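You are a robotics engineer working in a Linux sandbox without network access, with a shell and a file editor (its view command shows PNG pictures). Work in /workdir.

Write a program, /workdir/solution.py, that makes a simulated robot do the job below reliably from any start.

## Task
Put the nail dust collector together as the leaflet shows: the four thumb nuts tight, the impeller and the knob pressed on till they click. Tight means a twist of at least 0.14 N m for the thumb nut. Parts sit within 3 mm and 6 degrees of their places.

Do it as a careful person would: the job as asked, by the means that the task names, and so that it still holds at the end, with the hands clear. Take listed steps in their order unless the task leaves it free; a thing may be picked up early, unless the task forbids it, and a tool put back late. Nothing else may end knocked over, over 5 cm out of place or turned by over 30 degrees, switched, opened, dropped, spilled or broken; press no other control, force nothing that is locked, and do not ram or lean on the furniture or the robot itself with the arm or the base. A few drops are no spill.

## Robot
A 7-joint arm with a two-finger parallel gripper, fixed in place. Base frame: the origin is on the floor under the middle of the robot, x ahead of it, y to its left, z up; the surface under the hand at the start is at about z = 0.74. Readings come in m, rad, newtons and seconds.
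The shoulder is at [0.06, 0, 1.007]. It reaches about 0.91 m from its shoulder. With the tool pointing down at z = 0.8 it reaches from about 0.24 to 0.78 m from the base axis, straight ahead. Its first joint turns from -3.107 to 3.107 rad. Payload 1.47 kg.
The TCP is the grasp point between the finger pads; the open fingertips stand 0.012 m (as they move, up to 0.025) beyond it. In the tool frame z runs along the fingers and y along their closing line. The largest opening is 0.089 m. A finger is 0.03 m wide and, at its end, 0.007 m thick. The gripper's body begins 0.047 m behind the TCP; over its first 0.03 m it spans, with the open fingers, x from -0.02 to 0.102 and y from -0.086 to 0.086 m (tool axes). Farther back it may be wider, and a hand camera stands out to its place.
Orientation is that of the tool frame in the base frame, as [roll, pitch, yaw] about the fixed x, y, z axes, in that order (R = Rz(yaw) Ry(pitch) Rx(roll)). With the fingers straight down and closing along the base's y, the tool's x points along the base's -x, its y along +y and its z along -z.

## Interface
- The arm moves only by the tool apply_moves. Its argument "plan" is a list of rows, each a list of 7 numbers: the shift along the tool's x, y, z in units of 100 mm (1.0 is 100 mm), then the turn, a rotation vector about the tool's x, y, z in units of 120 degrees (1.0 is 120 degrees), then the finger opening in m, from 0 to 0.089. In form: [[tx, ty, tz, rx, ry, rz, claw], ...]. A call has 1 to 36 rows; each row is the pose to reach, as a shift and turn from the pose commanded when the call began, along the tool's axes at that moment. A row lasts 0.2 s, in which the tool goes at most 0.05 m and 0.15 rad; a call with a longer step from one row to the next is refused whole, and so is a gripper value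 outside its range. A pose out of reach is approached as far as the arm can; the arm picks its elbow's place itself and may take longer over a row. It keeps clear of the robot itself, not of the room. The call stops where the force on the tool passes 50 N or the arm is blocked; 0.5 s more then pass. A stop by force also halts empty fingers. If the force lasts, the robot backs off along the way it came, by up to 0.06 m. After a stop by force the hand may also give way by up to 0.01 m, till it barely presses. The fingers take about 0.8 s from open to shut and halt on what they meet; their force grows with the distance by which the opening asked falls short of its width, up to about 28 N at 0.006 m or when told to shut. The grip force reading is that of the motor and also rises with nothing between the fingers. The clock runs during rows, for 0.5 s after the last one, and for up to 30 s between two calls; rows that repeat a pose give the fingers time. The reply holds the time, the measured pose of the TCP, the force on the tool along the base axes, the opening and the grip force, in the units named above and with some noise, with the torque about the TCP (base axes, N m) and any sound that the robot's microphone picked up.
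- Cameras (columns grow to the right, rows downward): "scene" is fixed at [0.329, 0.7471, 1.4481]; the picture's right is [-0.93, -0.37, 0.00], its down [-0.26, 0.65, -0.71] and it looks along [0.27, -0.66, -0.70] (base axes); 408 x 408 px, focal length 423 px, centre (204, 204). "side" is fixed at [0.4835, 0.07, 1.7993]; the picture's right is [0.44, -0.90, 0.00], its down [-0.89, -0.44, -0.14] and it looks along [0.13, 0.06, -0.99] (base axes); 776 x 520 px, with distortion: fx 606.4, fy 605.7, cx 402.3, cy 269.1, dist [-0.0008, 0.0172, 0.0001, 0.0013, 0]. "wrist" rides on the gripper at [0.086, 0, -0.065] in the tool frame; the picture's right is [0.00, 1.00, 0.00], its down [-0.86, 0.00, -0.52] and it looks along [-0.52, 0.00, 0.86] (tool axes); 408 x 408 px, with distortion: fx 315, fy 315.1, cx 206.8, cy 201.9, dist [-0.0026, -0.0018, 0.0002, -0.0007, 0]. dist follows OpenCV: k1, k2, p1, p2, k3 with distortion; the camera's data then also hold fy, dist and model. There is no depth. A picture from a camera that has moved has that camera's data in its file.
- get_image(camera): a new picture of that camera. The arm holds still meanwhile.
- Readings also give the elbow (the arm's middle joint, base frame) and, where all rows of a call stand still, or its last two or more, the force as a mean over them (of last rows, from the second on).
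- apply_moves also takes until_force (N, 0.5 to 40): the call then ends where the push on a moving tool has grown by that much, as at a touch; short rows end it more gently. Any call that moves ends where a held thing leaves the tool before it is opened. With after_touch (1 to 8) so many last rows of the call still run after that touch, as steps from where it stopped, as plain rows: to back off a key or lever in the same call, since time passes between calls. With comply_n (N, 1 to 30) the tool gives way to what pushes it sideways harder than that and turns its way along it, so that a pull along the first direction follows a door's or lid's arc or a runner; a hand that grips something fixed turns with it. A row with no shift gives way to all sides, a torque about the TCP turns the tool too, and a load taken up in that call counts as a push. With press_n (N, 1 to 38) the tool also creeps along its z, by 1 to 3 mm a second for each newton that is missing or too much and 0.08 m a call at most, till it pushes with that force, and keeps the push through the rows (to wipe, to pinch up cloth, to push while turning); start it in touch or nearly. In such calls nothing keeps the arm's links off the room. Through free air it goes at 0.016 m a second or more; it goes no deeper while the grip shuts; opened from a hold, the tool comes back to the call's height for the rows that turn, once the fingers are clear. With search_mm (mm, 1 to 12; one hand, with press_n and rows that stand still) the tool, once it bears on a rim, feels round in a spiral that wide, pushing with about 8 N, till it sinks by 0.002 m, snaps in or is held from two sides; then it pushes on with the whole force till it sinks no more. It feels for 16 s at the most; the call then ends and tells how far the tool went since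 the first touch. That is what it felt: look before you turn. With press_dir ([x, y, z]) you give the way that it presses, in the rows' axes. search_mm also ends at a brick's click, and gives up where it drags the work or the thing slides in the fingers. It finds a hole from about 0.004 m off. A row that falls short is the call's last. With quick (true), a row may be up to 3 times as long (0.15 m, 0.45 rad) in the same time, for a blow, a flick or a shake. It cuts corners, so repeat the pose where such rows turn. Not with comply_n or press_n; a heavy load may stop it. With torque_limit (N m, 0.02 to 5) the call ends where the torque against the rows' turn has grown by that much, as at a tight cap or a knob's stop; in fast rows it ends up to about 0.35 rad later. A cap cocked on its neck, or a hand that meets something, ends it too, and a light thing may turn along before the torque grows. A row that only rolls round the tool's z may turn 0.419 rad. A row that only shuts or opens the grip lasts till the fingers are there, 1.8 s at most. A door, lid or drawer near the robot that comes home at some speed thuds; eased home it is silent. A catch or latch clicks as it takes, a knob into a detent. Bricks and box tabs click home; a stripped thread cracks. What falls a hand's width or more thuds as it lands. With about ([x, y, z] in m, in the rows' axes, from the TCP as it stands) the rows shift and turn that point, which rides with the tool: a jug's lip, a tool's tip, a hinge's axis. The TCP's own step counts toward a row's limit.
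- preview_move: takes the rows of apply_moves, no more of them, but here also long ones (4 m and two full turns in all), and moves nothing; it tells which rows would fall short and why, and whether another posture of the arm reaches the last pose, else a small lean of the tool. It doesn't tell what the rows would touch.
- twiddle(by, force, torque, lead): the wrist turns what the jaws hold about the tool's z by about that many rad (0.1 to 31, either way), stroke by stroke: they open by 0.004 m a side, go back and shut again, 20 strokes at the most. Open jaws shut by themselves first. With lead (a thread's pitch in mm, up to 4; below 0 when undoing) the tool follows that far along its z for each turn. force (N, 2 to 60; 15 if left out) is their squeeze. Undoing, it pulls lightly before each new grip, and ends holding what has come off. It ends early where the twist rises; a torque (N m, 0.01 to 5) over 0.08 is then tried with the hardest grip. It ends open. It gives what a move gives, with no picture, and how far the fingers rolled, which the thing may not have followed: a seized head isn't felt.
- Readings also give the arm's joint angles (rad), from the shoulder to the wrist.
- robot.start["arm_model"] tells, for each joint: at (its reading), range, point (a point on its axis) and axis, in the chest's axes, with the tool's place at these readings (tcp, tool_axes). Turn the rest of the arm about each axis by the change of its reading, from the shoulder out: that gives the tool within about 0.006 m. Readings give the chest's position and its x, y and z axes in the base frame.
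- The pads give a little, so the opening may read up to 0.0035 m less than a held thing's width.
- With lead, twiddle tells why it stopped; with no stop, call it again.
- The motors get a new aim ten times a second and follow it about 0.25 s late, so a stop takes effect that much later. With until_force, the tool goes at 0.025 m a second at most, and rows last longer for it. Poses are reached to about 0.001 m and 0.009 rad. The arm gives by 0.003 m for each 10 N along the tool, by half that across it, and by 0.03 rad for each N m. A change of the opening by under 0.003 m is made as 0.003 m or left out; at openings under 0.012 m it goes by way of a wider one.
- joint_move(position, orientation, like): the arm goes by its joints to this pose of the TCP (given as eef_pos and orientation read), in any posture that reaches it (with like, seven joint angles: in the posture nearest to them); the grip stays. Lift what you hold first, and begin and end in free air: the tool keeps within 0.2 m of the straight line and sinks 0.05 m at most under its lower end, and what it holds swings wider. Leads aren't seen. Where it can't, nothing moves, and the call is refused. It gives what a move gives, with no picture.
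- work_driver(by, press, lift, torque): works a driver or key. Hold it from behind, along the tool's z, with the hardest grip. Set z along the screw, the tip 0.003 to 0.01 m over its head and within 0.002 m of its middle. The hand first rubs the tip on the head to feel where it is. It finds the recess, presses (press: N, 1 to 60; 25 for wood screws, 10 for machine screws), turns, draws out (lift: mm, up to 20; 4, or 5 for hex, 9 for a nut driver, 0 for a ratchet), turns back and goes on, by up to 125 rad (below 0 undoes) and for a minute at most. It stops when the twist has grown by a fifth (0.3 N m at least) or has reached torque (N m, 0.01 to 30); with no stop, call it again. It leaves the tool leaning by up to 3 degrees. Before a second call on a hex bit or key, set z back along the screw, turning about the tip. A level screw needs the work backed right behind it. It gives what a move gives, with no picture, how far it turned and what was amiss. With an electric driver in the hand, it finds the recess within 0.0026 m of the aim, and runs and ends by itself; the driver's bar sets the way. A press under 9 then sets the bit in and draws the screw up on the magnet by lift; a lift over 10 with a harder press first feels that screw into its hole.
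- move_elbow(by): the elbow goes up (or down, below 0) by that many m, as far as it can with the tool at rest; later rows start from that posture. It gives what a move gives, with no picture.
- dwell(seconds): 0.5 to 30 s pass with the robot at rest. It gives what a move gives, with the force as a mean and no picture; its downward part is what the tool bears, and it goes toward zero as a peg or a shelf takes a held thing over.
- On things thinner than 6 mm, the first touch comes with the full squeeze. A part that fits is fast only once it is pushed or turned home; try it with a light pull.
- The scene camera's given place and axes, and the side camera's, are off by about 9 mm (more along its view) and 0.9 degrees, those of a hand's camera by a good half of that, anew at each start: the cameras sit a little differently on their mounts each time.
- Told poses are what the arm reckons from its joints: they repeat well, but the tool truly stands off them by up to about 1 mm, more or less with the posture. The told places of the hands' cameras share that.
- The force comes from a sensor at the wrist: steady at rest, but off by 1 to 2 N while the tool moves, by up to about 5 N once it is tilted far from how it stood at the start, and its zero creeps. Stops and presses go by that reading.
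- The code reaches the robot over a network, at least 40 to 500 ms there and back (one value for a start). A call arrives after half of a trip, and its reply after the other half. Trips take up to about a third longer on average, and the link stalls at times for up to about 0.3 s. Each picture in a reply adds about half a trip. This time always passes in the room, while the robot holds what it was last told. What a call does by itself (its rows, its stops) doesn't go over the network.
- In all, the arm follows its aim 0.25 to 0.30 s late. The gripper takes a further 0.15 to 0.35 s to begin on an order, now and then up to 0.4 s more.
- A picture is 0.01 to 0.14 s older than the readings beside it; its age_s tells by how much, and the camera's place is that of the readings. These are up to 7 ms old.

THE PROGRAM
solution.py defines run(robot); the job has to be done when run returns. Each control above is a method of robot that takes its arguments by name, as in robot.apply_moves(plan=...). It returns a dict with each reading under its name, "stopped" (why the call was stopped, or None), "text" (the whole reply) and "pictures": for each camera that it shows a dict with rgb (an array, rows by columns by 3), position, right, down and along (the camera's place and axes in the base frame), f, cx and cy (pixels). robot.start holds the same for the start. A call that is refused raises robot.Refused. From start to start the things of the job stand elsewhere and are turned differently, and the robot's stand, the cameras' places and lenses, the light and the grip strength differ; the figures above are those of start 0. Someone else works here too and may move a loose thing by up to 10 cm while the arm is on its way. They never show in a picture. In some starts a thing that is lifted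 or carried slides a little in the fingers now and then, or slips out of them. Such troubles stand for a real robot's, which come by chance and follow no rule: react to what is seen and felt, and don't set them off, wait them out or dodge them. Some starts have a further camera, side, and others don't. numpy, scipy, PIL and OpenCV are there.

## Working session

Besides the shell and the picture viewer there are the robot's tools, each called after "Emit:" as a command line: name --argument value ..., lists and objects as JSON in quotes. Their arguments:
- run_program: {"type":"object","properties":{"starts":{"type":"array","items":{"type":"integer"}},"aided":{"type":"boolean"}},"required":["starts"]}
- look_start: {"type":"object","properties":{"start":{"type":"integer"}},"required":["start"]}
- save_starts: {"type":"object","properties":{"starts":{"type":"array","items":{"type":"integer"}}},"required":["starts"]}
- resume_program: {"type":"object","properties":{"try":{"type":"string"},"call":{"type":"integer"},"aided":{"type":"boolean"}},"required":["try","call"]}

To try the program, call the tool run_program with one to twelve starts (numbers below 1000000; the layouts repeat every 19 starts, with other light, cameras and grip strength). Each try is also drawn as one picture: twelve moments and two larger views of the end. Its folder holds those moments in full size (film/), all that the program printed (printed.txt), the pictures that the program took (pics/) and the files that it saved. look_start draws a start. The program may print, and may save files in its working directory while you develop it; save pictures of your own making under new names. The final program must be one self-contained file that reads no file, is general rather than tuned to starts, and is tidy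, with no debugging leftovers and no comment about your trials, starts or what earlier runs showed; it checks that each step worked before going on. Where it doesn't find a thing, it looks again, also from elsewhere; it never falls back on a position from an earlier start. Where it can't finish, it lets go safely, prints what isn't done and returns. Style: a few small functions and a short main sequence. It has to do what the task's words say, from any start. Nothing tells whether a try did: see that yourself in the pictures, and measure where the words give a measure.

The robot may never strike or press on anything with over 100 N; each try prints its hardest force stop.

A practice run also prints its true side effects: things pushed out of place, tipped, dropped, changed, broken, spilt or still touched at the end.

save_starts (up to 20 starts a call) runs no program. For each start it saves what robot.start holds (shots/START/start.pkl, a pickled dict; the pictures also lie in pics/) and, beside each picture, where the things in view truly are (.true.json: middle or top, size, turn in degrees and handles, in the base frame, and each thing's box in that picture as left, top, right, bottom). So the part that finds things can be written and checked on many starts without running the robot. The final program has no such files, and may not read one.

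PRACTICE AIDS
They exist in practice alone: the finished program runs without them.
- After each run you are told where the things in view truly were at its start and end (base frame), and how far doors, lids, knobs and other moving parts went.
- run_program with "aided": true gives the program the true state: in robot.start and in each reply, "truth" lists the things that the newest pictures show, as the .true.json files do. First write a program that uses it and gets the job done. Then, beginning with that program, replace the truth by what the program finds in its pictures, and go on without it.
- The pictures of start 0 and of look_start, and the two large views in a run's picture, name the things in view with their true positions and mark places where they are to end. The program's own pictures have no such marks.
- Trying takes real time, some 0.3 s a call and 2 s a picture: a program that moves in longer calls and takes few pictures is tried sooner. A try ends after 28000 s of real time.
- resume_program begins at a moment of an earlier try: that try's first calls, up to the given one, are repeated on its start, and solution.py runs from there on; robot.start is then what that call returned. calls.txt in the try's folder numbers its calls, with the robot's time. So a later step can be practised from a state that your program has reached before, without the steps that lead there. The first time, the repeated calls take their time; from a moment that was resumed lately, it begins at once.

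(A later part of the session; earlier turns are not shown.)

```bash
cd /workdir; cat src/a_geometry.py src/b_parts.py src/c_hand.py
```

```text
"""Assembles the nail dust collector: sleeves, fan frame, thumb nuts, impeller, cover, filter, grille, knob."""
from copy import copy
from dataclasses import dataclass
from functools import lru_cache
from itertools import product

import cv2
import numpy as np
from scipy.optimize import least_squares
from scipy.spatial.transform import Rotation

MM = 0.001
DEG = np.pi / 180
UP = np.array([0.0, 0.0, 1.0])
FINGERS_DOWN = np.diag([1.0, -1.0, -1.0, 1.0])
inverse = np.linalg.inv
norm = np.linalg.norm


class Trouble(Exception):
    """A step did not go as planned."""


# ---------------------------------------------------------------- poses

def pose(xyz=(0, 0, 0), yaw=0.0, lean=0.0):
    """A 4 x 4 pose whose x axis has the given heading and is raised by lean."""
    result = np.eye(4)
    result[:3, :3] = Rotation.from_euler("ZY", [yaw, -lean]).as_matrix()
    result[:3, 3] = xyz
    return result


def nudge(step):
    """The pose of a shift and a rotation vector."""
    result = pose(step[:3])
    result[:3, :3] = Rotation.from_rotvec(step[3:]).as_matrix()
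    return result


def gap(start, end):
    """The shift and rotation vector from one pose to another, in the axes of the first."""
    between = inverse(start) @ end
    return np.r_[between[:3, 3], Rotation.from_matrix(between[:3, :3]).as_rotvec()]


def raised(where, height):
    return pose((0, 0, height)) @ where


def swung(where, axis, angle):
    """The pose turned about the upright through a point."""
    return pose(axis, angle) @ pose(-axis) @ where


def apply(where, points):
    return points @ where[:3, :3].T + where[:3, 3]


def heading(where):
    return np.arctan2(where[1, 0], where[0, 0])


def tilt(where):
    return np.arccos(min(1.0, abs(where[2, 2])))


def wrap(angle, period=2 * np.pi):
    return (angle + period / 2) % period - period / 2


def unit(vector):
    return vector / np.maximum(norm(vector, axis=-1, keepdims=True), 1e-9)



# ---------------------------------------------------------------- shapes

@dataclass
class Prism:
    """An upright cylinder (half is its radius) or box (half its two sides), in mm."""
    half: tuple
    low: float = -np.inf
    high: float = np.inf
    at: tuple = (0, 0)

    def distance(self, points):
        u, v, z = points[..., 0] - self.at[0], points[..., 1] - self.at[1], points[..., 2]
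        if len(self.half) == 1:
            side = np.hypot(u, v) - self.half[0]
        else:
            side = np.maximum(abs(u) - self.half[0], abs(v) - self.half[1])
        return np.maximum(side, np.maximum(self.low - z, z - self.high))

    def rims(self, face):
        """Points round both rims, and the way out at each; an open end has its rim at 0 or at face."""
        if len(self.half) == 1:
            angles = np.linspace(0, 2 * np.pi, int(12 + 2.4 * self.half[0]), endpoint=False)
            out = np.c_[np.cos(angles), np.sin(angles)]
            plan = out * self.half
        else:
            plan, out = [], []
            for axis, sign in product((0, 1), (-1, 1)):
                for along in np.linspace(-1, 1, int(self.half[1 - axis] / 3) + 2):
                    out.append(np.roll([sign, 0], axis))
                    plan.append(np.roll([sign, along], axis) * self.half)
        levels = np.nan_to_num([self.low, self.high], neginf=0, posinf=face)
        points = np.vstack([np.c_[np.add(plan, self.at), np.full(len(plan), z)] for z in levels])
        return points, np.tile(np.c_[out, np.zeros(len(out))], (2, 1))


class Hole(Prism):
    """A prism that is cut out of those before it."""


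class Bulk(Prism):
    """A prism that stands for something without plain edges."""


class Rounded(Prism):
    """A prism whose upper rim is plain only where it faces away from the camera."""


@dataclass
class Tint:
    """A colour and its spread: logarithms of red to green, of blue to green and of green, less the board's."""
    middle: tuple
    spread: tuple

    def likeness(self, tones):
        return np.exp(-0.5 * (((tones - np.float32(self.middle)) / np.float32(self.spread)) ** 2).sum(axis=-1))


class Shape:
    """A body of prisms, with points on its hull and on its sharp level edges."""

    def __init__(self, prisms):
        self.prisms, self.face = prisms, prisms[0].high * MM
        rims = [(type(prism), *prism.rims(prisms[0].high)) for prism in prisms]
        self.hull = np.vstack([points for sort, points, _ in rims if sort is not Hole]) * MM
        self.height, self.radius = self.hull[:, 2].max(), norm(self.hull[:, :2], axis=1).max()
        points, out, facing = map(np.vstack, zip(*((points, out, out * (sort is Rounded) * (points[:, 2:] > 0))
                                                   for sort, points, out in rims if sort is not Bulk)))
        filled = sum(self.distance((points + 0.2 * (a * out + b * UP)) * MM) < 0 for a, b in product((-1, 1), (-1, 1)))
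        sharp = filled % 2 == 1
        self.edges, self.tangents, self.facing = points[sharp] * MM, np.cross(UP, out[sharp]), facing[sharp]

    def distance(self, points):
        """How far points lie outside the body."""
        points, result = points / MM, np.inf
        for prism in self.prisms:
            own = prism.distance(points)
            result = np.maximum(result, -own) if type(prism) is Hole else np.minimum(result, own)
        return result * MM


class Kind(Shape):
    """One kind of part, with its frame in its foot. It looks the same after a turn by period (0: any).

    It is lifted by its holds and may be dragged by its handles."""

    def __init__(self, name, count, tint, period, prisms, holds=(), handles=()):
        super().__init__(prisms)
        self.name, self.count, self.tint, self.period = name, count, tint, period
        self.holds, self.handles = holds, [*holds, *handles]


class Lying(Kind):
    """A small round part on its side, with its top towards x."""

    def __init__(self, upright, period):
        self.name, self.period, self.upright = upright.name, period, upright
        self.roll = pose((-upright.height / 2, 0, upright.radius), lean=-np.pi / 2)
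        self.hull, self.edges = apply(self.roll, upright.hull), apply(self.roll, upright.edges)
        self.tangents, self.facing = upright.tangents @ self.roll[:3, :3].T, upright.facing
        self.height, self.radius = 2 * upright.radius, np.hypot(upright.radius, upright.height / 2)
        self.holds = self.handles = [Hold((0, 0, 1.8), turn * np.pi / 2, width) for turn, width in
                                     enumerate([upright.holds[0].width, upright.height / MM] * 2)]

    def distance(self, points):
        return self.upright.distance(apply(inverse(self.roll), points))


@dataclass
class Hold:
    """Where a part can be gripped: the fingers' lowest place (mm), their heading and the width between them."""
    place: tuple
    turn: float
    width: float
    cost: float = 0.0


@dataclass(eq=False)
class Part:
    kind: Shape
    pose: np.ndarray

    @property
    def middle(self):
        return apply(self.pose, UP * self.kind.height / 2)

    @property
    def hull(self):
        return apply(self.pose, self.kind.hull)

    def distance(self, points):
        return self.kind.distance(apply(inverse(self.pose), points))

    def clearance(self, others):
        """The narrowest gap to any of the others."""
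        own = self.hull
        low, high = own.min(axis=0) - 20 * MM, own.max(axis=0) + 20 * MM
        near = [other for other in others if all((other.hull.max(axis=0) > low) & (other.hull.min(axis=0) < high))]
        return min([20 * MM] + [min(self.distance(other.hull).min(), other.distance(own).min()) for other in near])


# ---------------------------------------------------------------- the parts (x to the right, y to the back)

CORNERS = [(u * 41.25, v * 41.25) for u, v in ((-1, 1), (1, -1), (1, 1), (-1, -1))]
FAN, SPINDLE = (-18, 0), (70, -30)
STUDS = [(FAN[0] + u, v) for u, v in CORNERS]
COPPER = Tint((0.42, 0.0, 0.1), (0.12, 0.08, 0.8))


def pin(low, high, at=(0, 0)):
    return [Bulk((2.7,), low, high - 1.5, at), Prism((1.8,), high - 3, high, at)]


BASE = Kind("base", 1, Tint((0.16, 0.14, 0.15), (0.06, 0.06, 0.35)), 2 * np.pi, [
    Prism((88.2, 73.2), 17, 20.2), Bulk((89.5, 74.5), 0, 18.5), Prism((91.2, 76.2), 12, 17.1),
    Prism((94.5, 79.5), 1.5, 11), Prism((15.7, 34.7), 21, 33.6, (66, 0)), *sum((pin(20, 68, at) for at in STUDS), [])])
SLEEVE = Kind("sleeve", 4, Tint((-0.5, 0.6, -0.2), (0.25, 0.2, 0.8)), 0, [
    Prism((7.7,), 0, 12), Hole((3.3,))], [Hold((0, 0, 1.8), 0, 16)])
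FRAME = Kind("fan frame", 1, Tint((0.15, 0.12, -1.1), (0.1, 0.1, 0.5)), np.pi / 2, [
    Prism((46,), 0, 25), *(Prism((7.2,), 0, 25, at) for at in CORNERS),
    *(Bulk((5,), 0, 25, (0.84 * u, 0.84 * v)) for u, v in CORNERS), Hole((42.8,)),
    *(Hole((3.3,), at=at) for at in CORNERS), Bulk((16,), 0, 4), Prism((15.3,), 0, 7.5), *pin(7.5, 19)],
    [Hold((0, 0, 9), turn * DEG, 5) for turn in range(0, 90, 15)],
    [Hold((43.2, 0, 7), side * np.pi / 2, 6) for side in (-1, 1)])
NUT = Kind("thumb nut", 4, Tint((0.4, -0.9, 0.0), (0.2, 0.45, 1.0)), 0, [
    Prism((11.1,), 0, 12), Hole((3.1,))], [Hold((0, 0, 2.2), 0, 23)])
IMPELLER = Kind("impeller", 1, Tint((0.82, -0.28, -0.1), (0.17, 0.15, 0.8)), 0, [
    Bulk((40,), 0, 14), Rounded((16,), 0, 26)], [Hold((0, 0, 16.5), 0, 32)])
COVER = Kind("cover", 1, Tint((0.17, 0.08, 0.65), (0.06, 0.05, 0.3)), 2 * np.pi, [
    Prism((94.8, 79.8), 0, 91.6), Hole((61.8, 61.8), low=63, at=FAN),
    Hole((52.6, 52.6), high=63, at=FAN), Hole((92, 77), high=61), *pin(91, 102.5, SPINDLE)],
    [Hold((u, v, 68), turn + flip, width, cost) for flip in (0, np.pi) for u, v, turn, width, cost in (
        (69.5, 0, np.pi / 2, 51, 0), (-87.5, 0, np.pi / 2, 15, 3), (0, 71, 0, 18, 1), (0, -71, 0, 18, 1))],
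    [Hold((u, side * v, 82), turn + flip, width) for flip in (0, np.pi) for side in (-1, 1) for u, v, turn, width in (
        (69.5, 45, np.pi / 2, 51), (-87.5, 45, np.pi / 2, 15), (27, 71, 0, 18), (-63, 71, 0, 18))])
FILTER = Kind("filter", 1, Tint((-0.15, 0.3, -0.5), (0.15, 0.1, 0.6)), np.pi, [
    Prism((60.9, 60.9), 0.4, 19.7), *(Hole((27.1, 57.1), at=(u, 0)) for u in (-30.1, 30.1)), Bulk((58, 58), 0, 7)],
    [Hold((0, 0, 9), np.pi / 2, 6), *(Hold((30, 59, 9), flip, 4, 20) for flip in (0, np.pi))])
GRILLE = Kind("grille", 1, COPPER, np.pi, [
    Prism((60.7, 60.7), 3, 5.6), *(Hole((26.3, 55.3), at=(u, 0)) for u in (-29.1, 29.1)), Bulk((56, 56), 0, 5),
    *(Prism((56, 1.8), 4, 5.6, (0, v)) for v in (-24, 24)), Bulk((3, 16), 5, 20)], [Hold((0, 0, 7.6), np.pi / 2, 6)])
KNOB = Kind("knob", 1, COPPER, 0, [
    Prism((11.1,), 10, 16.8), Bulk((12,), 0, 15.5), Prism((12,), 0, 1), Hole((3,), high=9)], [Hold((0, 0, 3), 0, 24)])
KINDS = [BASE, COVER, FILTER, GRILLE, FRAME, IMPELLER, SLEEVE, NUT, KNOB]
LYING = {SLEEVE: Lying(SLEEVE, np.pi), NUT: Lying(NUT, np.pi), KNOB: Lying(KNOB, 2 * np.pi)}


# ---------------------------------------------------------------- the robot's build

SHOULDER = np.array([0.06, 0.0, 1.007])
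UPPER_ARM, FOREARM = 0.2977, 0.3512
WIDE_OPEN = 0.089
PAD = 15 * MM
LENS, SIGHT = np.array([0.086, 0.0, -0.065]), np.array([-0.517, 0.0, 0.856])

# Points on the outline of an open fingertip as the hand camera sees it, and the way out at each (tool frame, mm).
OUTLINE = np.array([*((x, 44.5, 10.9, 0, -1, 0) for x in range(-10, 11, 4)),
                    *((16.2, y, 9.8, 1, 0, 1) for y in (48.0, 48.7, 49.4, 50.1)),
                    *((16.2, 51.4, z, 0, 1, 0) for z in (1, 3, 5, 7))])


def fingertip(opening):
    """How far the fingertips stand beyond the TCP."""
    return np.interp(opening, [0, 0.016, 0.03, 0.05, 0.07, 0.089], [24.2, 25.1, 24.9, 22.7, 18.8, 12.3]) * MM


def fingers(opening):
    """Boxes round both fingers and their knuckles, in the tool's frame."""
    tip = fingertip(opening) / MM
    return [Prism((wide, thick / 2), tip - back, tip - front, (0, side * (opening / MM + thick) / 2))
            for side in (-1, 1) for wide, thick, front, back in ((15, 7, 0, 14), (15, 14, 14, 42), (18, 41, 42, 95))]


@lru_cache
def hand(opening):
    return Shape(fingers(opening) + [Prism((22, 55), -77, -47), Prism((37, 55), -150, -77),
                                     Prism((9, 20), -150, -95, (-46, 0)), Prism((28, 20), -105, -47, (88, 0))])


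def grip_pose(hold, lean):
    """The tool in the part's frame; a leaning tool grips with the low corners of its fingertips."""
    inward = min(PAD, 1.7 * MM / max(np.sin(lean), 1e-6))
    place = np.multiply(hold.place, MM) + UP * inward * np.sin(lean)
    return pose(place, hold.turn, lean) @ FINGERS_DOWN @ pose((PAD - inward, 0, -fingertip(hold.width * MM)))


def azimuth(point):
    return np.arctan2(point[1] - SHOULDER[1], point[0] - SHOULDER[0])


def posture(tool):
    """Joint angles for a tool pose with the elbow up, and the reach that is left over."""
    along = tool[:3, 2]
    flange = tool[:3, 3] - 0.247 * along - SHOULDER
    forearm = unit(flange)
    for _ in range(8):
        outward = unit(forearm - (forearm @ along) * along)
        wrist = flange - 0.076 * outward
        swing = np.arctan2(wrist[1], wrist[0])
        bend = np.arccos(np.clip((wrist @ wrist - UPPER_ARM ** 2 - FOREARM ** 2) / (2 * UPPER_ARM * FOREARM), -1, 1))
        lift = np.arctan2(norm(wrist[:2]), wrist[2]) - 0.1773
        lift -= np.arctan2(FOREARM * np.sin(bend), UPPER_ARM + FOREARM * np.cos(bend))
        forearm = pose(yaw=swing, lean=np.pi / 2 - lift - bend - 0.4)[:3, 0]
    across, hinge = pose(yaw=swing)[:3, 1], np.cross(forearm, along)
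    joints = [swing, lift, 0.0, bend + 0.4,
              np.arctan2(np.cross(across, hinge) @ forearm, across @ hinge),
              np.arccos(np.clip(forearm @ along, -1, 1)),
              np.arctan2(np.cross(outward, tool[:3, 0]) @ along, outward @ tool[:3, 0])]
    return np.array(joints), UPPER_ARM + FOREARM - norm(wrist)


def reachable(tool, spare=8 * MM):
    """Whether the arm gets there well clear of its limits and of a stretched wrist."""
    joints, left = posture(tool)
    return left > spare and joints[3] < 2.9 and abs(joints[4]) < 1.9 and joints[5] > 0.3 and abs(joints[6]) < 2.7
```

```bash
cd /workdir; cat src/d_vision.py src/e_arm.py
```

```text
# ---------------------------------------------------------------- seeing

class View:
    """A picture with its camera; mount corrects the camera's given place."""

    def __init__(self, picture, mount=np.eye(4), tool=None, opening=0.0):
        self.told = pose(picture["position"])
        self.told[:3, :3] = Rotation.from_matrix(np.c_[picture["right"], picture["down"], picture["along"]]).as_matrix()
        self.camera, self.tool = self.told @ mount, tool
        self.focus = np.array([picture["f"], picture.get("fy", picture["f"])])
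        self.centre = np.array([picture["cx"], picture["cy"]])
        self.dist = picture.get("dist", np.zeros(5))
        rgb = cv2.GaussianBlur(picture["rgb"].astype(np.float32), (0, 0), 0.6)
        red, green, blue = np.log(rgb + 4).transpose(2, 0, 1)
        self.tones = np.dstack([red - green, blue - green, green])
        self.slopes = [cv2.Scharr(rgb, -1, *way) / 32 for way in ((1, 0), (0, 1))]
        self.clear = np.ones(rgb.shape[:2], np.float32)
        if tool is not None:
            self.clear = self.without([apply(tool, box.rims(0)[0] * MM) for box in fingers(opening)]).clear

    def without(self, hulls):
        """The view with these bodies blanked out."""
        view, clear = copy(self), self.clear.copy()
        for hull in hulls:
            cv2.fillConvexPoly(clear, cv2.convexHull(self.project(hull).round().astype(np.int32)), 0)
        view.clear = cv2.erode(clear, np.ones((7, 7)), borderValue=0)
        return view

    def project(self, points):
        local = apply(inverse(self.camera), points)
        flat = np.clip(local[..., :2] / np.maximum(local[..., 2:], 0.01), -1.5, 1.5)
        k1, k2, p1, p2 = self.dist[:4]
        square = (flat ** 2).sum(axis=-1, keepdims=True)
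        scale = 1 + k1 * square + k2 * square ** 2 + 2 * (flat @ [[p2], [p1]])
        return (flat * scale + square * [p2, p1]) * self.focus + self.centre

    def sees(self, points, parts):
        """Which points lie in the picture with no finger and no part before them."""
        seen = sample(self.clear, self.project(points)[None])[0] > 0.9
        steps = np.r_[0.8, 1.6, np.arange(3, 30, 2), np.arange(30, 140, 4)] * MM
        rays = points[:, None] + unit(self.camera[:3, 3] - points)[:, None] * steps[:, None]
        for part in parts:
            near = (norm(rays - part.middle, axis=-1) < part.kind.radius + part.kind.height / 2) & seen[:, None]
            inside = np.zeros_like(near)
            inside[near] = part.distance(rays[near]) < -0.1 * MM
            seen &= ~inside.any(axis=1)
        return seen


def sample(image, pixels):
    return cv2.remap(image, pixels.astype(np.float32), None, cv2.INTER_LINEAR)


def edge_strips(part, view, others, motions, reach):
    """Across each visible edge point: how edge-like the picture is, and how far each motion shifts the point."""
    points, tangents = apply(part.pose, part.kind.edges), part.kind.tangents @ part.pose[:3, :3].T
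    plain = ((points - view.camera[:3, 3]) @ part.pose[:3, :3] * part.kind.facing).sum(axis=1) >= 0
    seen = plain & view.sees(points, [part] + others)
    points, tangents = points[seen], tangents[seen]
    if not len(points):
        return np.zeros((0, len(reach))), np.zeros((0, len(motions)))
    pixels = view.project(points)
    along = unit(view.project(points + tangents * MM) - pixels)
    across = along[:, ::-1] * (1, -1)
    shifts = [((view.project(apply(motion, points)) - pixels) * across).sum(axis=1) for motion in motions]
    strips = pixels[:, None] + across[:, None] * reach[:, None]
    slopes = np.stack([sum(sample(slope, strips + along[:, None] * k) for k in (-1.5, 0, 1.5)) / 3
                       for slope in view.slopes], axis=-1)
    strength = norm(np.einsum("nsck,nk->nsc", slopes, across), axis=2)
    strength -= norm(np.einsum("nsck,nk->nsc", slopes, along), axis=2)
    return np.maximum(strength, 0) * sample(view.clear, strips), np.transpose(shifts)


def edge_peaks(strength, reach):
    """Where in the strips the edges lie, to a fraction of a pixel, and how much each counts."""
    before, after = np.roll(strength, 1, axis=1), np.roll(strength, -1, axis=1)
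    peak = (strength > before) & (strength >= after) & (strength > 1.2)
    places = reach + 0.25 * (after - before) / np.maximum(2 * strength - before - after, 1e-9)
    return places, peak * strength / (strength + 3)


def fit(part, views, others, spread, axes=np.eye(4)):
    """Lays the part's edges on those in the views and tells which share of them was met.

    spread is how far the part may be off along and about the given axes, in mm and degrees."""
    frame = pose(part.middle) @ pose(-axes[:3, 3]) @ axes
    spread = np.multiply(spread, [MM] * 3 + [DEG] * 3)
    start, state, reach = part.pose, np.zeros(6), np.arange(-30, 30.1, 0.5)
    draws = np.random.default_rng(0).normal(size=(1500, 6))

    def motion(amounts):
        return frame @ nudge(amounts * spread) @ inverse(frame)

    for scale in (1.0, 0.3, 0.0):
        small = [motion(state + 0.01 * step) @ inverse(motion(state)) for step in np.eye(6)]
        strength, shifts = map(np.vstack, zip(*(edge_strips(part, view, others, small, reach) for view in views)))
        if len(shifts) < 10:
            part.pose = start
            return 0.0
        shifts, rows = shifts * 100, np.arange(len(shifts))
        places, weights = edge_peaks(strength, reach)
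        if scale:
            blur = max(0.8, 0.25 * scale * np.median(norm(shifts, axis=1)))
            near = np.max([np.roll(weights, k, axis=1) * np.exp(-k * k / (8 * blur ** 2)) for k in range(-16, 17)], axis=0)
            trials = draws * scale
            columns = np.clip((trials @ shifts.T - reach[0]) * 2 + 0.5, 0, len(reach) - 1).astype(int)
            step = trials[np.argmax(near[rows, columns].mean(axis=1) - 0.004 * ((state + trials) ** 2).sum(axis=1))]
        else:
            step = np.zeros(6)
            for blur in (1.5, 1.5, 1.0, 1.0, 0.7, 0.7, 0.7):
                near = weights * np.exp(-0.5 * ((places - (shifts @ step)[:, None]) / blur) ** 2)
                pull = shifts.T * near.max(axis=1)
                step = np.linalg.solve(pull @ shifts + np.eye(6), pull @ places[rows, near.argmax(axis=1)] - state)
        state = state + step
        part.pose = motion(state) @ start
    return np.mean(near.max(axis=1) > 0.15)


def table_map(centre, half, cell):
    """A grid of points at the centre's height."""
    x, y = np.meshgrid(*(np.arange(-size, size + cell / 2, cell) for size in half), indexing="ij")
    return np.dstack([x, y, 0 * x]) + centre


def find_board(views, centre, half):
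    """Two opposite corners of the green board, and its tones."""
    grid, cells, tones = table_map(centre, half, 5 * MM), [], []
    for view in views:
        pixels = view.project(grid)
        tone, seen = sample(view.tones, pixels), sample(view.clear, pixels) > 0.9
        green = cv2.medianBlur(-tone[..., :2].mean(axis=2), 5)
        mask = seen & (green > 0.075) & (green < 0.25) & (abs(tone[..., 0] - tone[..., 1]) < 0.25)
        mask = cv2.morphologyEx(mask.astype(np.uint8), cv2.MORPH_OPEN, np.ones((5, 5))) > 0
        cells.append(grid[mask])
        tones.append(tone[mask])
    if sum(map(len, cells)) < 500:
        raise Trouble("the work board is not in sight")
    return np.percentile(np.vstack(cells), [0.3, 99.7], axis=0), np.median(np.vstack(tones), axis=0)


def likely_poses(kind, views, board_tones, centre, half, count):
    """The poses on the board at which the kind's colour fills its upper face and ends there, with their scores."""
    cell = 2 * MM
    grid = table_map(centre, half, cell)
    likeness, seen = 0, 0
    for view in views:
        pixels = view.project(grid + UP * kind.face)
        clear = sample(view.clear, pixels)
        likeness, seen = likeness + clear * kind.tint.likeness(sample(view.tones, pixels) - board_tones), seen + clear
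    likeness = (likeness / (seen + 0.01)).astype(np.float32)
    patch = table_map(UP * kind.face, [np.ceil(kind.radius / cell + 5) * cell] * 2, cell)
    found = []
    for yaw in np.arange(0, kind.period or 0.01, 5 * DEG):
        turned = apply(pose(yaw=-yaw), patch)
        face = (kind.distance(turned - UP * MM) < 0) & (kind.distance(turned + UP * MM) > 0)
        border = (cv2.dilate(face.astype(np.uint8), np.ones((9, 9))) > 0) & ~face
        score = cv2.filter2D(likeness, -1, face / face.sum() - 0.6 * border / border.sum(), borderType=0)
        peaks = np.argwhere((score == cv2.dilate(score, np.ones((9, 9)))) & (score > 0.08))
        found += [(score[i, j], pose(grid[i, j], yaw)) for i, j in peaks]
    kept = []
    for score, where in sorted(found, key=lambda entry: -entry[0]):
        if len(kept) < count and not any(norm(step[:3]) < 15 * MM and abs(wrap(step[5], kind.period or 1)) < 20 * DEG
                                         for step in (gap(other, where) for _, other in kept)):
            kept.append((score, where))
    return kept


def recognise(kind, views, others, board_tones, centre, half):
    """The parts of a kind that lie about the centre, the surest first."""
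    found, loose = [], 1 if kind.period else 0
    for colour, where in likely_poses(kind, views, board_tones, centre, half, kind.count + 3):
        part = Part(kind, where)
        if all(other.distance(where[:3, 3] + 3 * MM * UP) > 0 for other in others):
            found.append((fit(part, views, others, (3, 3, 0.7, 1.5 * loose, 1.5 * loose, 3 * loose)) + colour / 2, part))
    sure = []
    for score, part in sorted(found, key=lambda entry: -entry[0]):
        if score > 0.8 and all(norm(part.middle - other.middle) > 1.5 * kind.radius for other in sure):
            sure.append(part)
    return sure


def recognise_fallen(kind, views, others, board_tones, place):
    """The part near a place as seen from two sides, at any height, standing or lying; None if there is none."""
    guesses = [guess for level in np.arange(-16, 105, 4) * MM for guess in
               likely_poses(kind, views, board_tones, place + level * UP, [kind.radius + 0.07] * 2, 1)]
    found = [(0.65, None)]
    for _, where in sorted(guesses, key=lambda guess: -guess[0])[:1 if kind in LYING else 4]:
        parts = [Part(kind, where)]
        if lying := LYING.get(kind):
            parts = [Part(kind, raised(where, kind.height / 3))]
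            parts += [Part(lying, where @ pose(yaw=yaw)) for yaw in np.arange(0, lying.period - 0.01, 30 * DEG)]
        for part in parts:
            turns = (0, 0, 12) if part.kind is lying else (4, 4, 4) if kind.period else (0, 0, 0)
            found.append((fit(part, views, others, (2, 2, 3, *turns)), part))
    return max(found, key=lambda entry: entry[0])[1]


def sight_marks(views, board_tones, centre, half):
    """The tops of the sleeves and nuts: their rough places, and each one's pixel in each view."""
    marks, sightings = [], []
    for view, kind in product(views, (SLEEVE, NUT)):
        for part in recognise(kind, [view], [], board_tones, centre, half):
            top = apply(part.pose, UP * kind.face)
            if all(norm(mark - top[:2]) > 15 * MM for mark in marks):
                marks.append(top[:2])
            sightings.append((view, np.argmin(norm(marks - top[:2], axis=1)), kind.face, view.project(top)))
    return marks, sightings


def sight_fingertips(views):
    """The middle of each open fingertip's dark outline, as a point and as the pixel where it is seen."""
    view, sightings = views[0], []
    slopes = np.mean([np.dstack(np.gradient(view.tones[..., 2])[::-1]) for view in views], axis=0)
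    for side in (-1, 1):
        points, out = (apply(view.tool, rows * (1, side, 1) * MM) for rows in (OUTLINE[:, :3], OUTLINE[:, 3:]))
        pixels = view.project(points)
        across = unit(view.project(points + out - view.tool[:3, 3]) - pixels)
        for reach in (30, 1.5):
            shifts = np.array(list(product(np.linspace(-reach, reach, 61), repeat=2)))
            pixels = pixels + shifts[np.argmax((sample(slopes, pixels + shifts[:, None]) * across).sum(axis=(1, 2)))]
        sightings.append((points.mean(axis=0), view.project(points.mean(axis=0)) + (pixels - view.project(points))[0]))
    return sightings


def calibrate(views, marks, sightings, height):
    """The camera's mount, the fingers' offset from the told TCP and the board's height on which all sightings agree."""
    def errors(state, tips, scale):
        places, offset = state[9:].reshape(-1, 2), views[0].tool[:3, :2] @ state[6:8]
        for view in views:
            view.camera = view.told @ nudge(state[:6])
        misses = [view.project(np.r_[places[mark], state[8] + face]) - pixel for view, mark, face, pixel in sightings]
        return np.r_[np.arcsinh(np.ravel(misses) / scale), state[3:6] * 20, state[6:8] / MM, (state[8] - height) * 50,
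                     np.ravel([views[0].project(point + offset) - pixel for point, pixel in tips]) * 10]

    state = np.r_[np.zeros(8), height, np.ravel(marks)]
    for scale in (3.0, 0.5, 0.5):
        result = least_squares(errors, state, x_scale=MM, args=(sight_fingertips(views), scale))
        state = result.x
    if len(sightings) < len(marks) + 10 or np.median(abs(result.fun)) > 1.5:
        raise Trouble("the hand camera's place could not be measured")
    return nudge(state[:6]), pose((*state[6:8], 0)), state[8]


# ---------------------------------------------------------------- moving

def line(start, end, stride, turn=0.09):
    """Evenly spaced poses on the straight way."""
    step = gap(start, end)
    count = int(max(norm(step[:3]) / stride, norm(step[3:]) / turn)) + 1
    return [start @ nudge(step * share) for share in np.arange(1, count + 1) / count]


def route(start, *legs):
    """Poses along straight legs, each given by its end and its stride."""
    poses = [start]
    for end, stride in legs:
        poses += line(poses[-1], end, stride)
    return poses[1:]


def arc(start, end):
    """Poses on a way round the shoulder that starts and ends gently and keeps the camera off the robot's side."""
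    def polar(tool):
        swing = azimuth(tool[:3, 3])
        return np.array([swing, norm((tool[:3, 3] - SHOULDER)[:2]), tool[2, 3], wrap(heading(tool) - swing)])

    first, change = polar(start), polar(end) - polar(start)
    leans = [pose(yaw=-heading(tool)) @ pose(-tool[:3, 3]) @ tool for tool in (start, end)]
    turn = gap(*leans)
    count = int(max(norm(change[:3]) / 0.028, (abs(change[0] + change[3]) + norm(turn)) / 0.09)) + 2
    poses = []
    for share in (1 - np.cos(np.linspace(0, np.pi, count + 1)[1:])) / 2:
        swing, radius, height, yaw = first + share * change
        place = [SHOULDER[0] + radius * np.cos(swing), SHOULDER[1] + radius * np.sin(swing), height]
        poses.append(pose(place, swing + yaw) @ leans[0] @ nudge(turn * share))
    return poses


class Arm:
    """The robot's controls in terms of tool poses, and its latest readings."""

    def __init__(self, robot):
        self.robot, self.opening, self.sounds = robot, WIDE_OPEN, ""
        self.mount, self.offset = np.eye(4), np.eye(4)
        self.note(robot.start)

    def note(self, reply):
        told = nudge(np.r_[reply["eef_pos"], Rotation.from_euler("xyz", reply["orientation"]).as_rotvec()])
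        self.tool = self.aim = told @ self.offset
        self.force, self.width, self.stopped = np.array(reply["wrist_force"]), reply["gripper_width"], reply["stopped"]
        self.listen(reply)

    def listen(self, reply):
        self.sounds += str(reply.get("heard") or "")

    def follow(self, poses, **options):
        """Runs through the poses; False if that was stopped on the way.

        Rows count from the pose last commanded, which is reckoned along and drawn towards the measured one."""
        back = inverse(self.offset)
        while poses:
            turns = np.cumsum([norm(gap(*pair)[3:]) for pair in zip([self.aim] + poses, poses[:36])])
            start, batch, poses = self.aim, poses[:sum(turns < 3.1)], poses[sum(turns < 3.1):]
            steps = [gap(start @ back, goal @ back) / np.repeat([0.1, 120 * DEG], 3) for goal in batch]
            self.note(self.robot.apply_moves(plan=[[*map(float, step), self.opening] for step in steps], **options))
            if self.stopped:
                return False
            left = gap(batch[-1], self.tool)
            if norm(left[:3]) < 5 * MM and "press_n" not in options:
                trust = min(0.3 + norm(gap(start, batch[-1])[:3]) / 0.15, 1.0)
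                self.aim = batch[-1] @ nudge(left * np.repeat([trust, 0.3], 3))
        return True

    def glide(self, poses):
        """Runs through poses in free air."""
        if not self.follow(poses):
            raise Trouble(f"the arm was stopped: {self.stopped}")
        if norm(gap(self.tool, poses[-1])[:3]) > 6 * MM:
            raise Trouble("a place was out of reach")

    def move(self, goal, stride=15 * MM):
        self.glide(line(self.aim, goal, stride))

    def feel(self, force, *legs):
        """Moves along straight legs and tells whether something was touched."""
        return not self.follow(route(self.aim, *legs), until_force=force)

    def approach(self, *legs):
        """Moves along straight legs on which nothing should be in the way."""
        if self.feel(5, *legs) and norm(gap(self.tool, legs[-1][0])[:3]) > 1.5 * MM:
            raise Trouble("something is in the hand's way")

    def grip(self, opening):
        self.opening = float(np.clip(opening, 0, WIDE_OPEN))
        if not self.follow([self.aim]):
            self.follow([self.aim])

    def bear_down(self, force, rows=10):
        """Pushes straight down and gives way sideways."""
        self.follow([self.aim] * rows, press_n=force, press_dir=(-UP @ self.aim[:3, :3]).tolist(), comply_n=2)

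    def unfold(self, goal):
        """Goes by the joints to the posture with the elbow up and the camera away from the robot."""
        angles = Rotation.from_matrix(goal[:3, :3]).as_euler("xyz")
        self.note(self.robot.joint_move(position=goal[:3, 3].tolist(), orientation=angles.tolist(),
                                        like=posture(goal)[0].tolist()))

    def look(self):
        reply = self.robot.get_image(camera="wrist")
        self.listen(reply)
        return View(reply["pictures"]["wrist"], self.mount, self.tool, self.width)
```

```bash
cd /workdir; cat src/f_plan.py src/g_job.py
```

```text
# ---------------------------------------------------------------- planning

LEANS = np.array([0, 10, 18, 25, 32, 39, 46, 53]) * DEG
FINGER_ROOM = 9 * MM


def alike(kind, where):
    """All poses in which a part stands just as it does in the given one."""
    return [where @ pose(yaw=yaw) for yaw in np.arange(0, 2 * np.pi - 0.01, kind.period or 15 * DEG)]


def overhead(tool, ceiling, below=0.0):
    """The tool raised so far that the fingers, and what hangs below the TCP, pass over the ceiling."""
    return raised(tool, max(0.0, ceiling + max(below, 0.03) - tool[2, 3]))


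def rate(tool, opening, others, ceiling, below=0.0):
    """How good a tool pose is for gripping or letting go; -inf if it is out of reach or too tight."""
    if not (reachable(tool) and reachable(overhead(tool, ceiling, below), 4 * MM)):
        return -np.inf
    room = [Part(hand(opening), raised(tool, height * MM)).clearance(others) for height in (0.8, 5, 25)]
    if min(room) < 1.0 * MM:
        return -np.inf
    joints, left = posture(tool)
    return min(*room[1:], 6 * MM) / MM + min(left, 30 * MM) / (8 * MM) + 3 * min(joints[5], 0.7) - 0.4 * abs(joints[6])


def plan_grip(part, seats, others, ceiling, cost=lambda where: 0.0):
    """The best way to take a part and to put it on one of the seats: (grip, hold, its pose now, its pose then).

    With no seats it is only to be dragged."""
    best, best_score = None, -np.inf
    for lean, hold in product(LEANS, part.kind.holds if seats else part.kind.handles):
        bonus = -hold.cost - lean / (5 * DEG)
        if bonus + 24 < best_score:
            continue
        grip, opening = grip_pose(hold, lean), hold.width * MM + FINGER_ROOM

        def merit(where):
            return rate(where @ grip, opening, others, ceiling, grip[2, 3] if seats else 0.0)

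        now = max(alike(part.kind, part.pose), key=merit)
        if merit(now) > -np.inf:
            then = max([where for seat in seats for where in alike(part.kind, seat)] or [now],
                       key=lambda where: merit(where) - cost(where))
            if (score := merit(now) + merit(then) - cost(then) + bonus) > best_score:
                best, best_score = (grip, hold, now, then), score
    return best


def plan_strokes(seat, others):
    """A grip on a nut and the longest falling row of headings through which the hand can turn it."""
    hold, plans = NUT.holds[0], []
    yaws = azimuth(seat[:3, 3]) + np.arange(150, -151, -5) * DEG
    for lean in LEANS:
        grip, run = grip_pose(hold, lean), []
        for yaw in yaws:
            tool = pose(seat[:3, 3], yaw) @ grip
            free = reachable(tool) and Part(hand(hold.width * MM + FINGER_ROOM), tool).clearance(others) > MM
            run = (run + [yaw])[-31:] if free else []
            plans.append((len(run) - lean / (4 * DEG) - 0.1 * abs(yaw - yaws[45]), grip, run))
    _, grip, run = max(plans, key=lambda plan: plan[0] if len(plan[2]) > 6 else -np.inf)
    if len(run) <= 6:
        raise Trouble("there is no room to turn the thumb nut")
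    return grip, run[0], run[-1]


def free_spots(kind, board, others, count):
    """Poses on the board with room round them, near the robot and facing it as well as can be."""
    low, high = board
    spots = [pose(place, yaw) for place in table_map((low + high) / 2, (high - low)[:2] / 2, 25 * MM).reshape(-1, 3)
             for yaw in np.arange(0, kind.period or 0.01, 30 * DEG) - np.pi / 2]
    spots.sort(key=lambda spot: abs(norm((spot[:3, 3] - SHOULDER)[:2]) - 0.55))
    found = []
    for spot in spots:
        part = Part(kind, spot)
        inside = all(part.hull.min(axis=0)[:2] > low[:2]) and all(part.hull.max(axis=0)[:2] < high[:2])
        if inside and sum(abs(wrap(heading(other) - heading(spot))) < 0.01 for other in found) < count:
            if part.clearance(others) > 18 * MM:
                found.append(spot)
    return found


def viewpoints(target, distance, ceiling, yaws=(0, 30, -30, 60, -60), leans=(25, 12, 0, 35, 45, 55)):
    """Tool poses from which the hand camera looks at the target."""
    for lean, yaw in product(leans, yaws):
        tool = pose(target, azimuth(target) + yaw * DEG, lean * DEG) @ FINGERS_DOWN @ pose(-LENS - SIGHT * distance)
        tool = overhead(tool, ceiling)
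        if reachable(tool):
            yield tool


# ---------------------------------------------------------------- the workplace

TABLE, TABLE_HALF = np.array([0.65, 0.15, 0.745]), (0.45, 0.75)
BOARD_HALF = (0.28, 0.5)


class Bench:
    """The arm, and what is known of the board and the parts on it."""

    def __init__(self, robot):
        self.arm = Arm(robot)
        self.loose, self.built = [], []
        self.held = self.grip = self.board = self.tones = None

    @property
    def centre(self):
        return self.board.mean(axis=0)

    def others(self, part=None):
        return [other for other in self.built + self.loose if other is not part]

    def member(self, kind):
        return next((part for part in self.built if part.kind is kind), None)

    def missing(self, kind):
        return kind.count - sum(part.kind.name == kind.name for part in self.others() + [self.held] if part)

    def ceiling(self):
        """The height above which the way is free, even if the cover has not been found."""
        top = max([self.centre[2] + 10 * MM] + [other.hull[:, 2].max() for other in self.others()])
        return top + self.missing(COVER) * COVER.height + 12 * MM

    def above(self, tool):
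        return overhead(tool, self.ceiling(), self.grip[2, 3] if self.held else 0.0)

    def travel(self, goal):
        """Goes up, over everything and carefully down to the goal."""
        start, end = self.above(self.arm.aim), self.above(goal)
        self.arm.glide(line(self.arm.aim, start, 15 * MM) + arc(start, end))
        if end[2, 3] > goal[2, 3] + MM:
            self.arm.approach((goal, 5 * MM))

    def view_from(self, tool):
        self.arm.opening = WIDE_OPEN
        self.travel(tool)
        return self.arm.look()

    def view_of(self, target, distance, **choices):
        """A picture of the target, as a list that is empty where the arm can't look at it."""
        return [self.view_from(tool) for tool in list(viewpoints(target, distance, self.ceiling(), **choices))[:1]]

    def overview(self, yaws=(0, 30, -30), shift=0.0):
        return [view for side in (-0.26, 0.0, 0.28)
                for view in self.view_of(self.centre + (shift, side, 0), 0.44, yaws=yaws)]


def get_ready(bench):
    """Finds the board, measures how the hand camera sits and finds the parts."""
    arm, bench.loose, bench.built = bench.arm, [], []
    arm.mount = arm.offset = np.eye(4)
    bench.board, _ = find_board([View(picture) for name, picture in arm.robot.start["pictures"].items()
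                                 if name != "wrist"], TABLE, TABLE_HALF)
    arm.unfold(pose((0.45, 0.15, max(1.0, arm.tool[2, 3])), azimuth((0.45, 0.15))) @ FINGERS_DOWN)
    views = bench.overview()
    bench.board, bench.tones = find_board(views, bench.centre, BOARD_HALF)
    middle = np.r_[np.median(sight_marks(views, bench.tones, bench.centre, BOARD_HALF)[0], axis=0), bench.centre[2]]
    for yaw in (130, 60, -60, -130):
        views += bench.view_of(middle, 0.29, yaws=[yaw, 0.8 * yaw], leans=(10, 0, 20, 30))
    marks, sightings = sight_marks(views, bench.tones, bench.centre, BOARD_HALF)
    arm.mount, arm.offset, bench.board[:, 2] = calibrate(views, marks, sightings, bench.centre[2])
    arm.tool = arm.aim = arm.tool @ arm.offset
    if find_assembly(bench, views):
        for kind in KINDS[1:]:
            bench.loose += recognise(kind, views, bench.others(), bench.tones, bench.centre, BOARD_HALF)[:kind.count]
    if any(map(bench.missing, KINDS)):
        take_stock(bench)


def take_stock(bench):
    """Checks where the assembly and the loose parts are, and searches from more sides while something is missing."""
    for yaws, shift in (((0, 30, -30), 0.0), ((50, 30, 0), -0.13), ((-50, -30, 0), 0.1)):
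        views = bench.overview(yaws, shift)
        if not find_assembly(bench, views):
            continue
        if not shift:
            bench.loose = [part for part in bench.loose if fit(part, views, bench.built, (1, 1, 0.3, 0, 0, 0.5)) > 0.65]
        for kind in filter(bench.missing, KINDS):
            search(bench, kind, views)
        if not any(map(bench.missing, KINDS)):
            return
    if not bench.built:
        raise Trouble("the base was not found")


def unexplained(bench, kind, views):
    """The views without the known parts that have much the same colour as this kind."""
    names = [other.name for other in KINDS if kind.tint.likeness(np.float32(other.tint.middle)) > 0.1]
    return [view.without([part.hull for part in bench.others() if part.kind.name in names]) for view in views]


def search(bench, kind, views):
    """Goes to the patches of the kind's colour that no known part accounts for."""
    patches = [patch for view in unexplained(bench, kind, views)
               for patch in likely_poses(kind, [view], bench.tones, bench.centre, TABLE_HALF, kind.count)]
    visited = []
    for _, where in sorted(patches, key=lambda patch: -patch[0]):
        place = where[:3, 3]
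        if bench.missing(kind) and len(visited) < kind.count + 2 and all(norm(place - old) > 0.02 for old in visited):
            visited.append(place)
            inspect(bench, kind, place)


def inspect(bench, kind, place):
    """Looks at a place from two sides and notes a part of this kind if it lies there."""
    tools = list(viewpoints(place, 0.2 + kind.radius, bench.ceiling()))
    if tools:
        pair = min(product(tools, repeat=2), key=lambda pair: (pair[0][:3, :3] @ SIGHT) @ (pair[1][:3, :3] @ SIGHT))
        views = unexplained(bench, kind, [bench.view_from(tool) for tool in pair])
        if part := recognise_fallen(kind, views, bench.others(), bench.tones, np.r_[place[:2], bench.centre[2]]):
            bench.loose.append(part)


def find_assembly(bench, views):
    """Finds the base, or the cover once that is on it."""
    anchor = bench.member(COVER) or bench.member(BASE)
    if anchor and track(bench, anchor, views, 3) > 0.55:
        return True
    kind, level = (anchor.kind, anchor.pose[2, 3]) if anchor else (BASE, bench.centre[2])
    for part in recognise(kind, views, [], bench.tones, np.r_[bench.centre[:2], level], BOARD_HALF)[:1]:
        found = pose(np.r_[part.pose[:2, 3], level], heading(part.pose))
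        if anchor:
            shift_assembly(bench, found @ inverse(anchor.pose))
        else:
            bench.built = [Part(BASE, found)]
        return True
    return False


def shift_assembly(bench, motion):
    for part in bench.built:
        part.pose = motion @ part.pose


def track(bench, member, views, doubt=1.0):
    """Measures a part of the assembly and moves the rest along with it; tells how well it was seen."""
    seen = Part(member.kind, member.pose)
    hiding = bench.others(member) + ([bench.held] if bench.held else [])
    share = fit(seen, views, hiding, np.multiply((1, 1, 0.3, 0, 0, 0.4), doubt))
    if share > 0.4:
        shift_assembly(bench, seen.pose @ inverse(member.pose))
    return share
```

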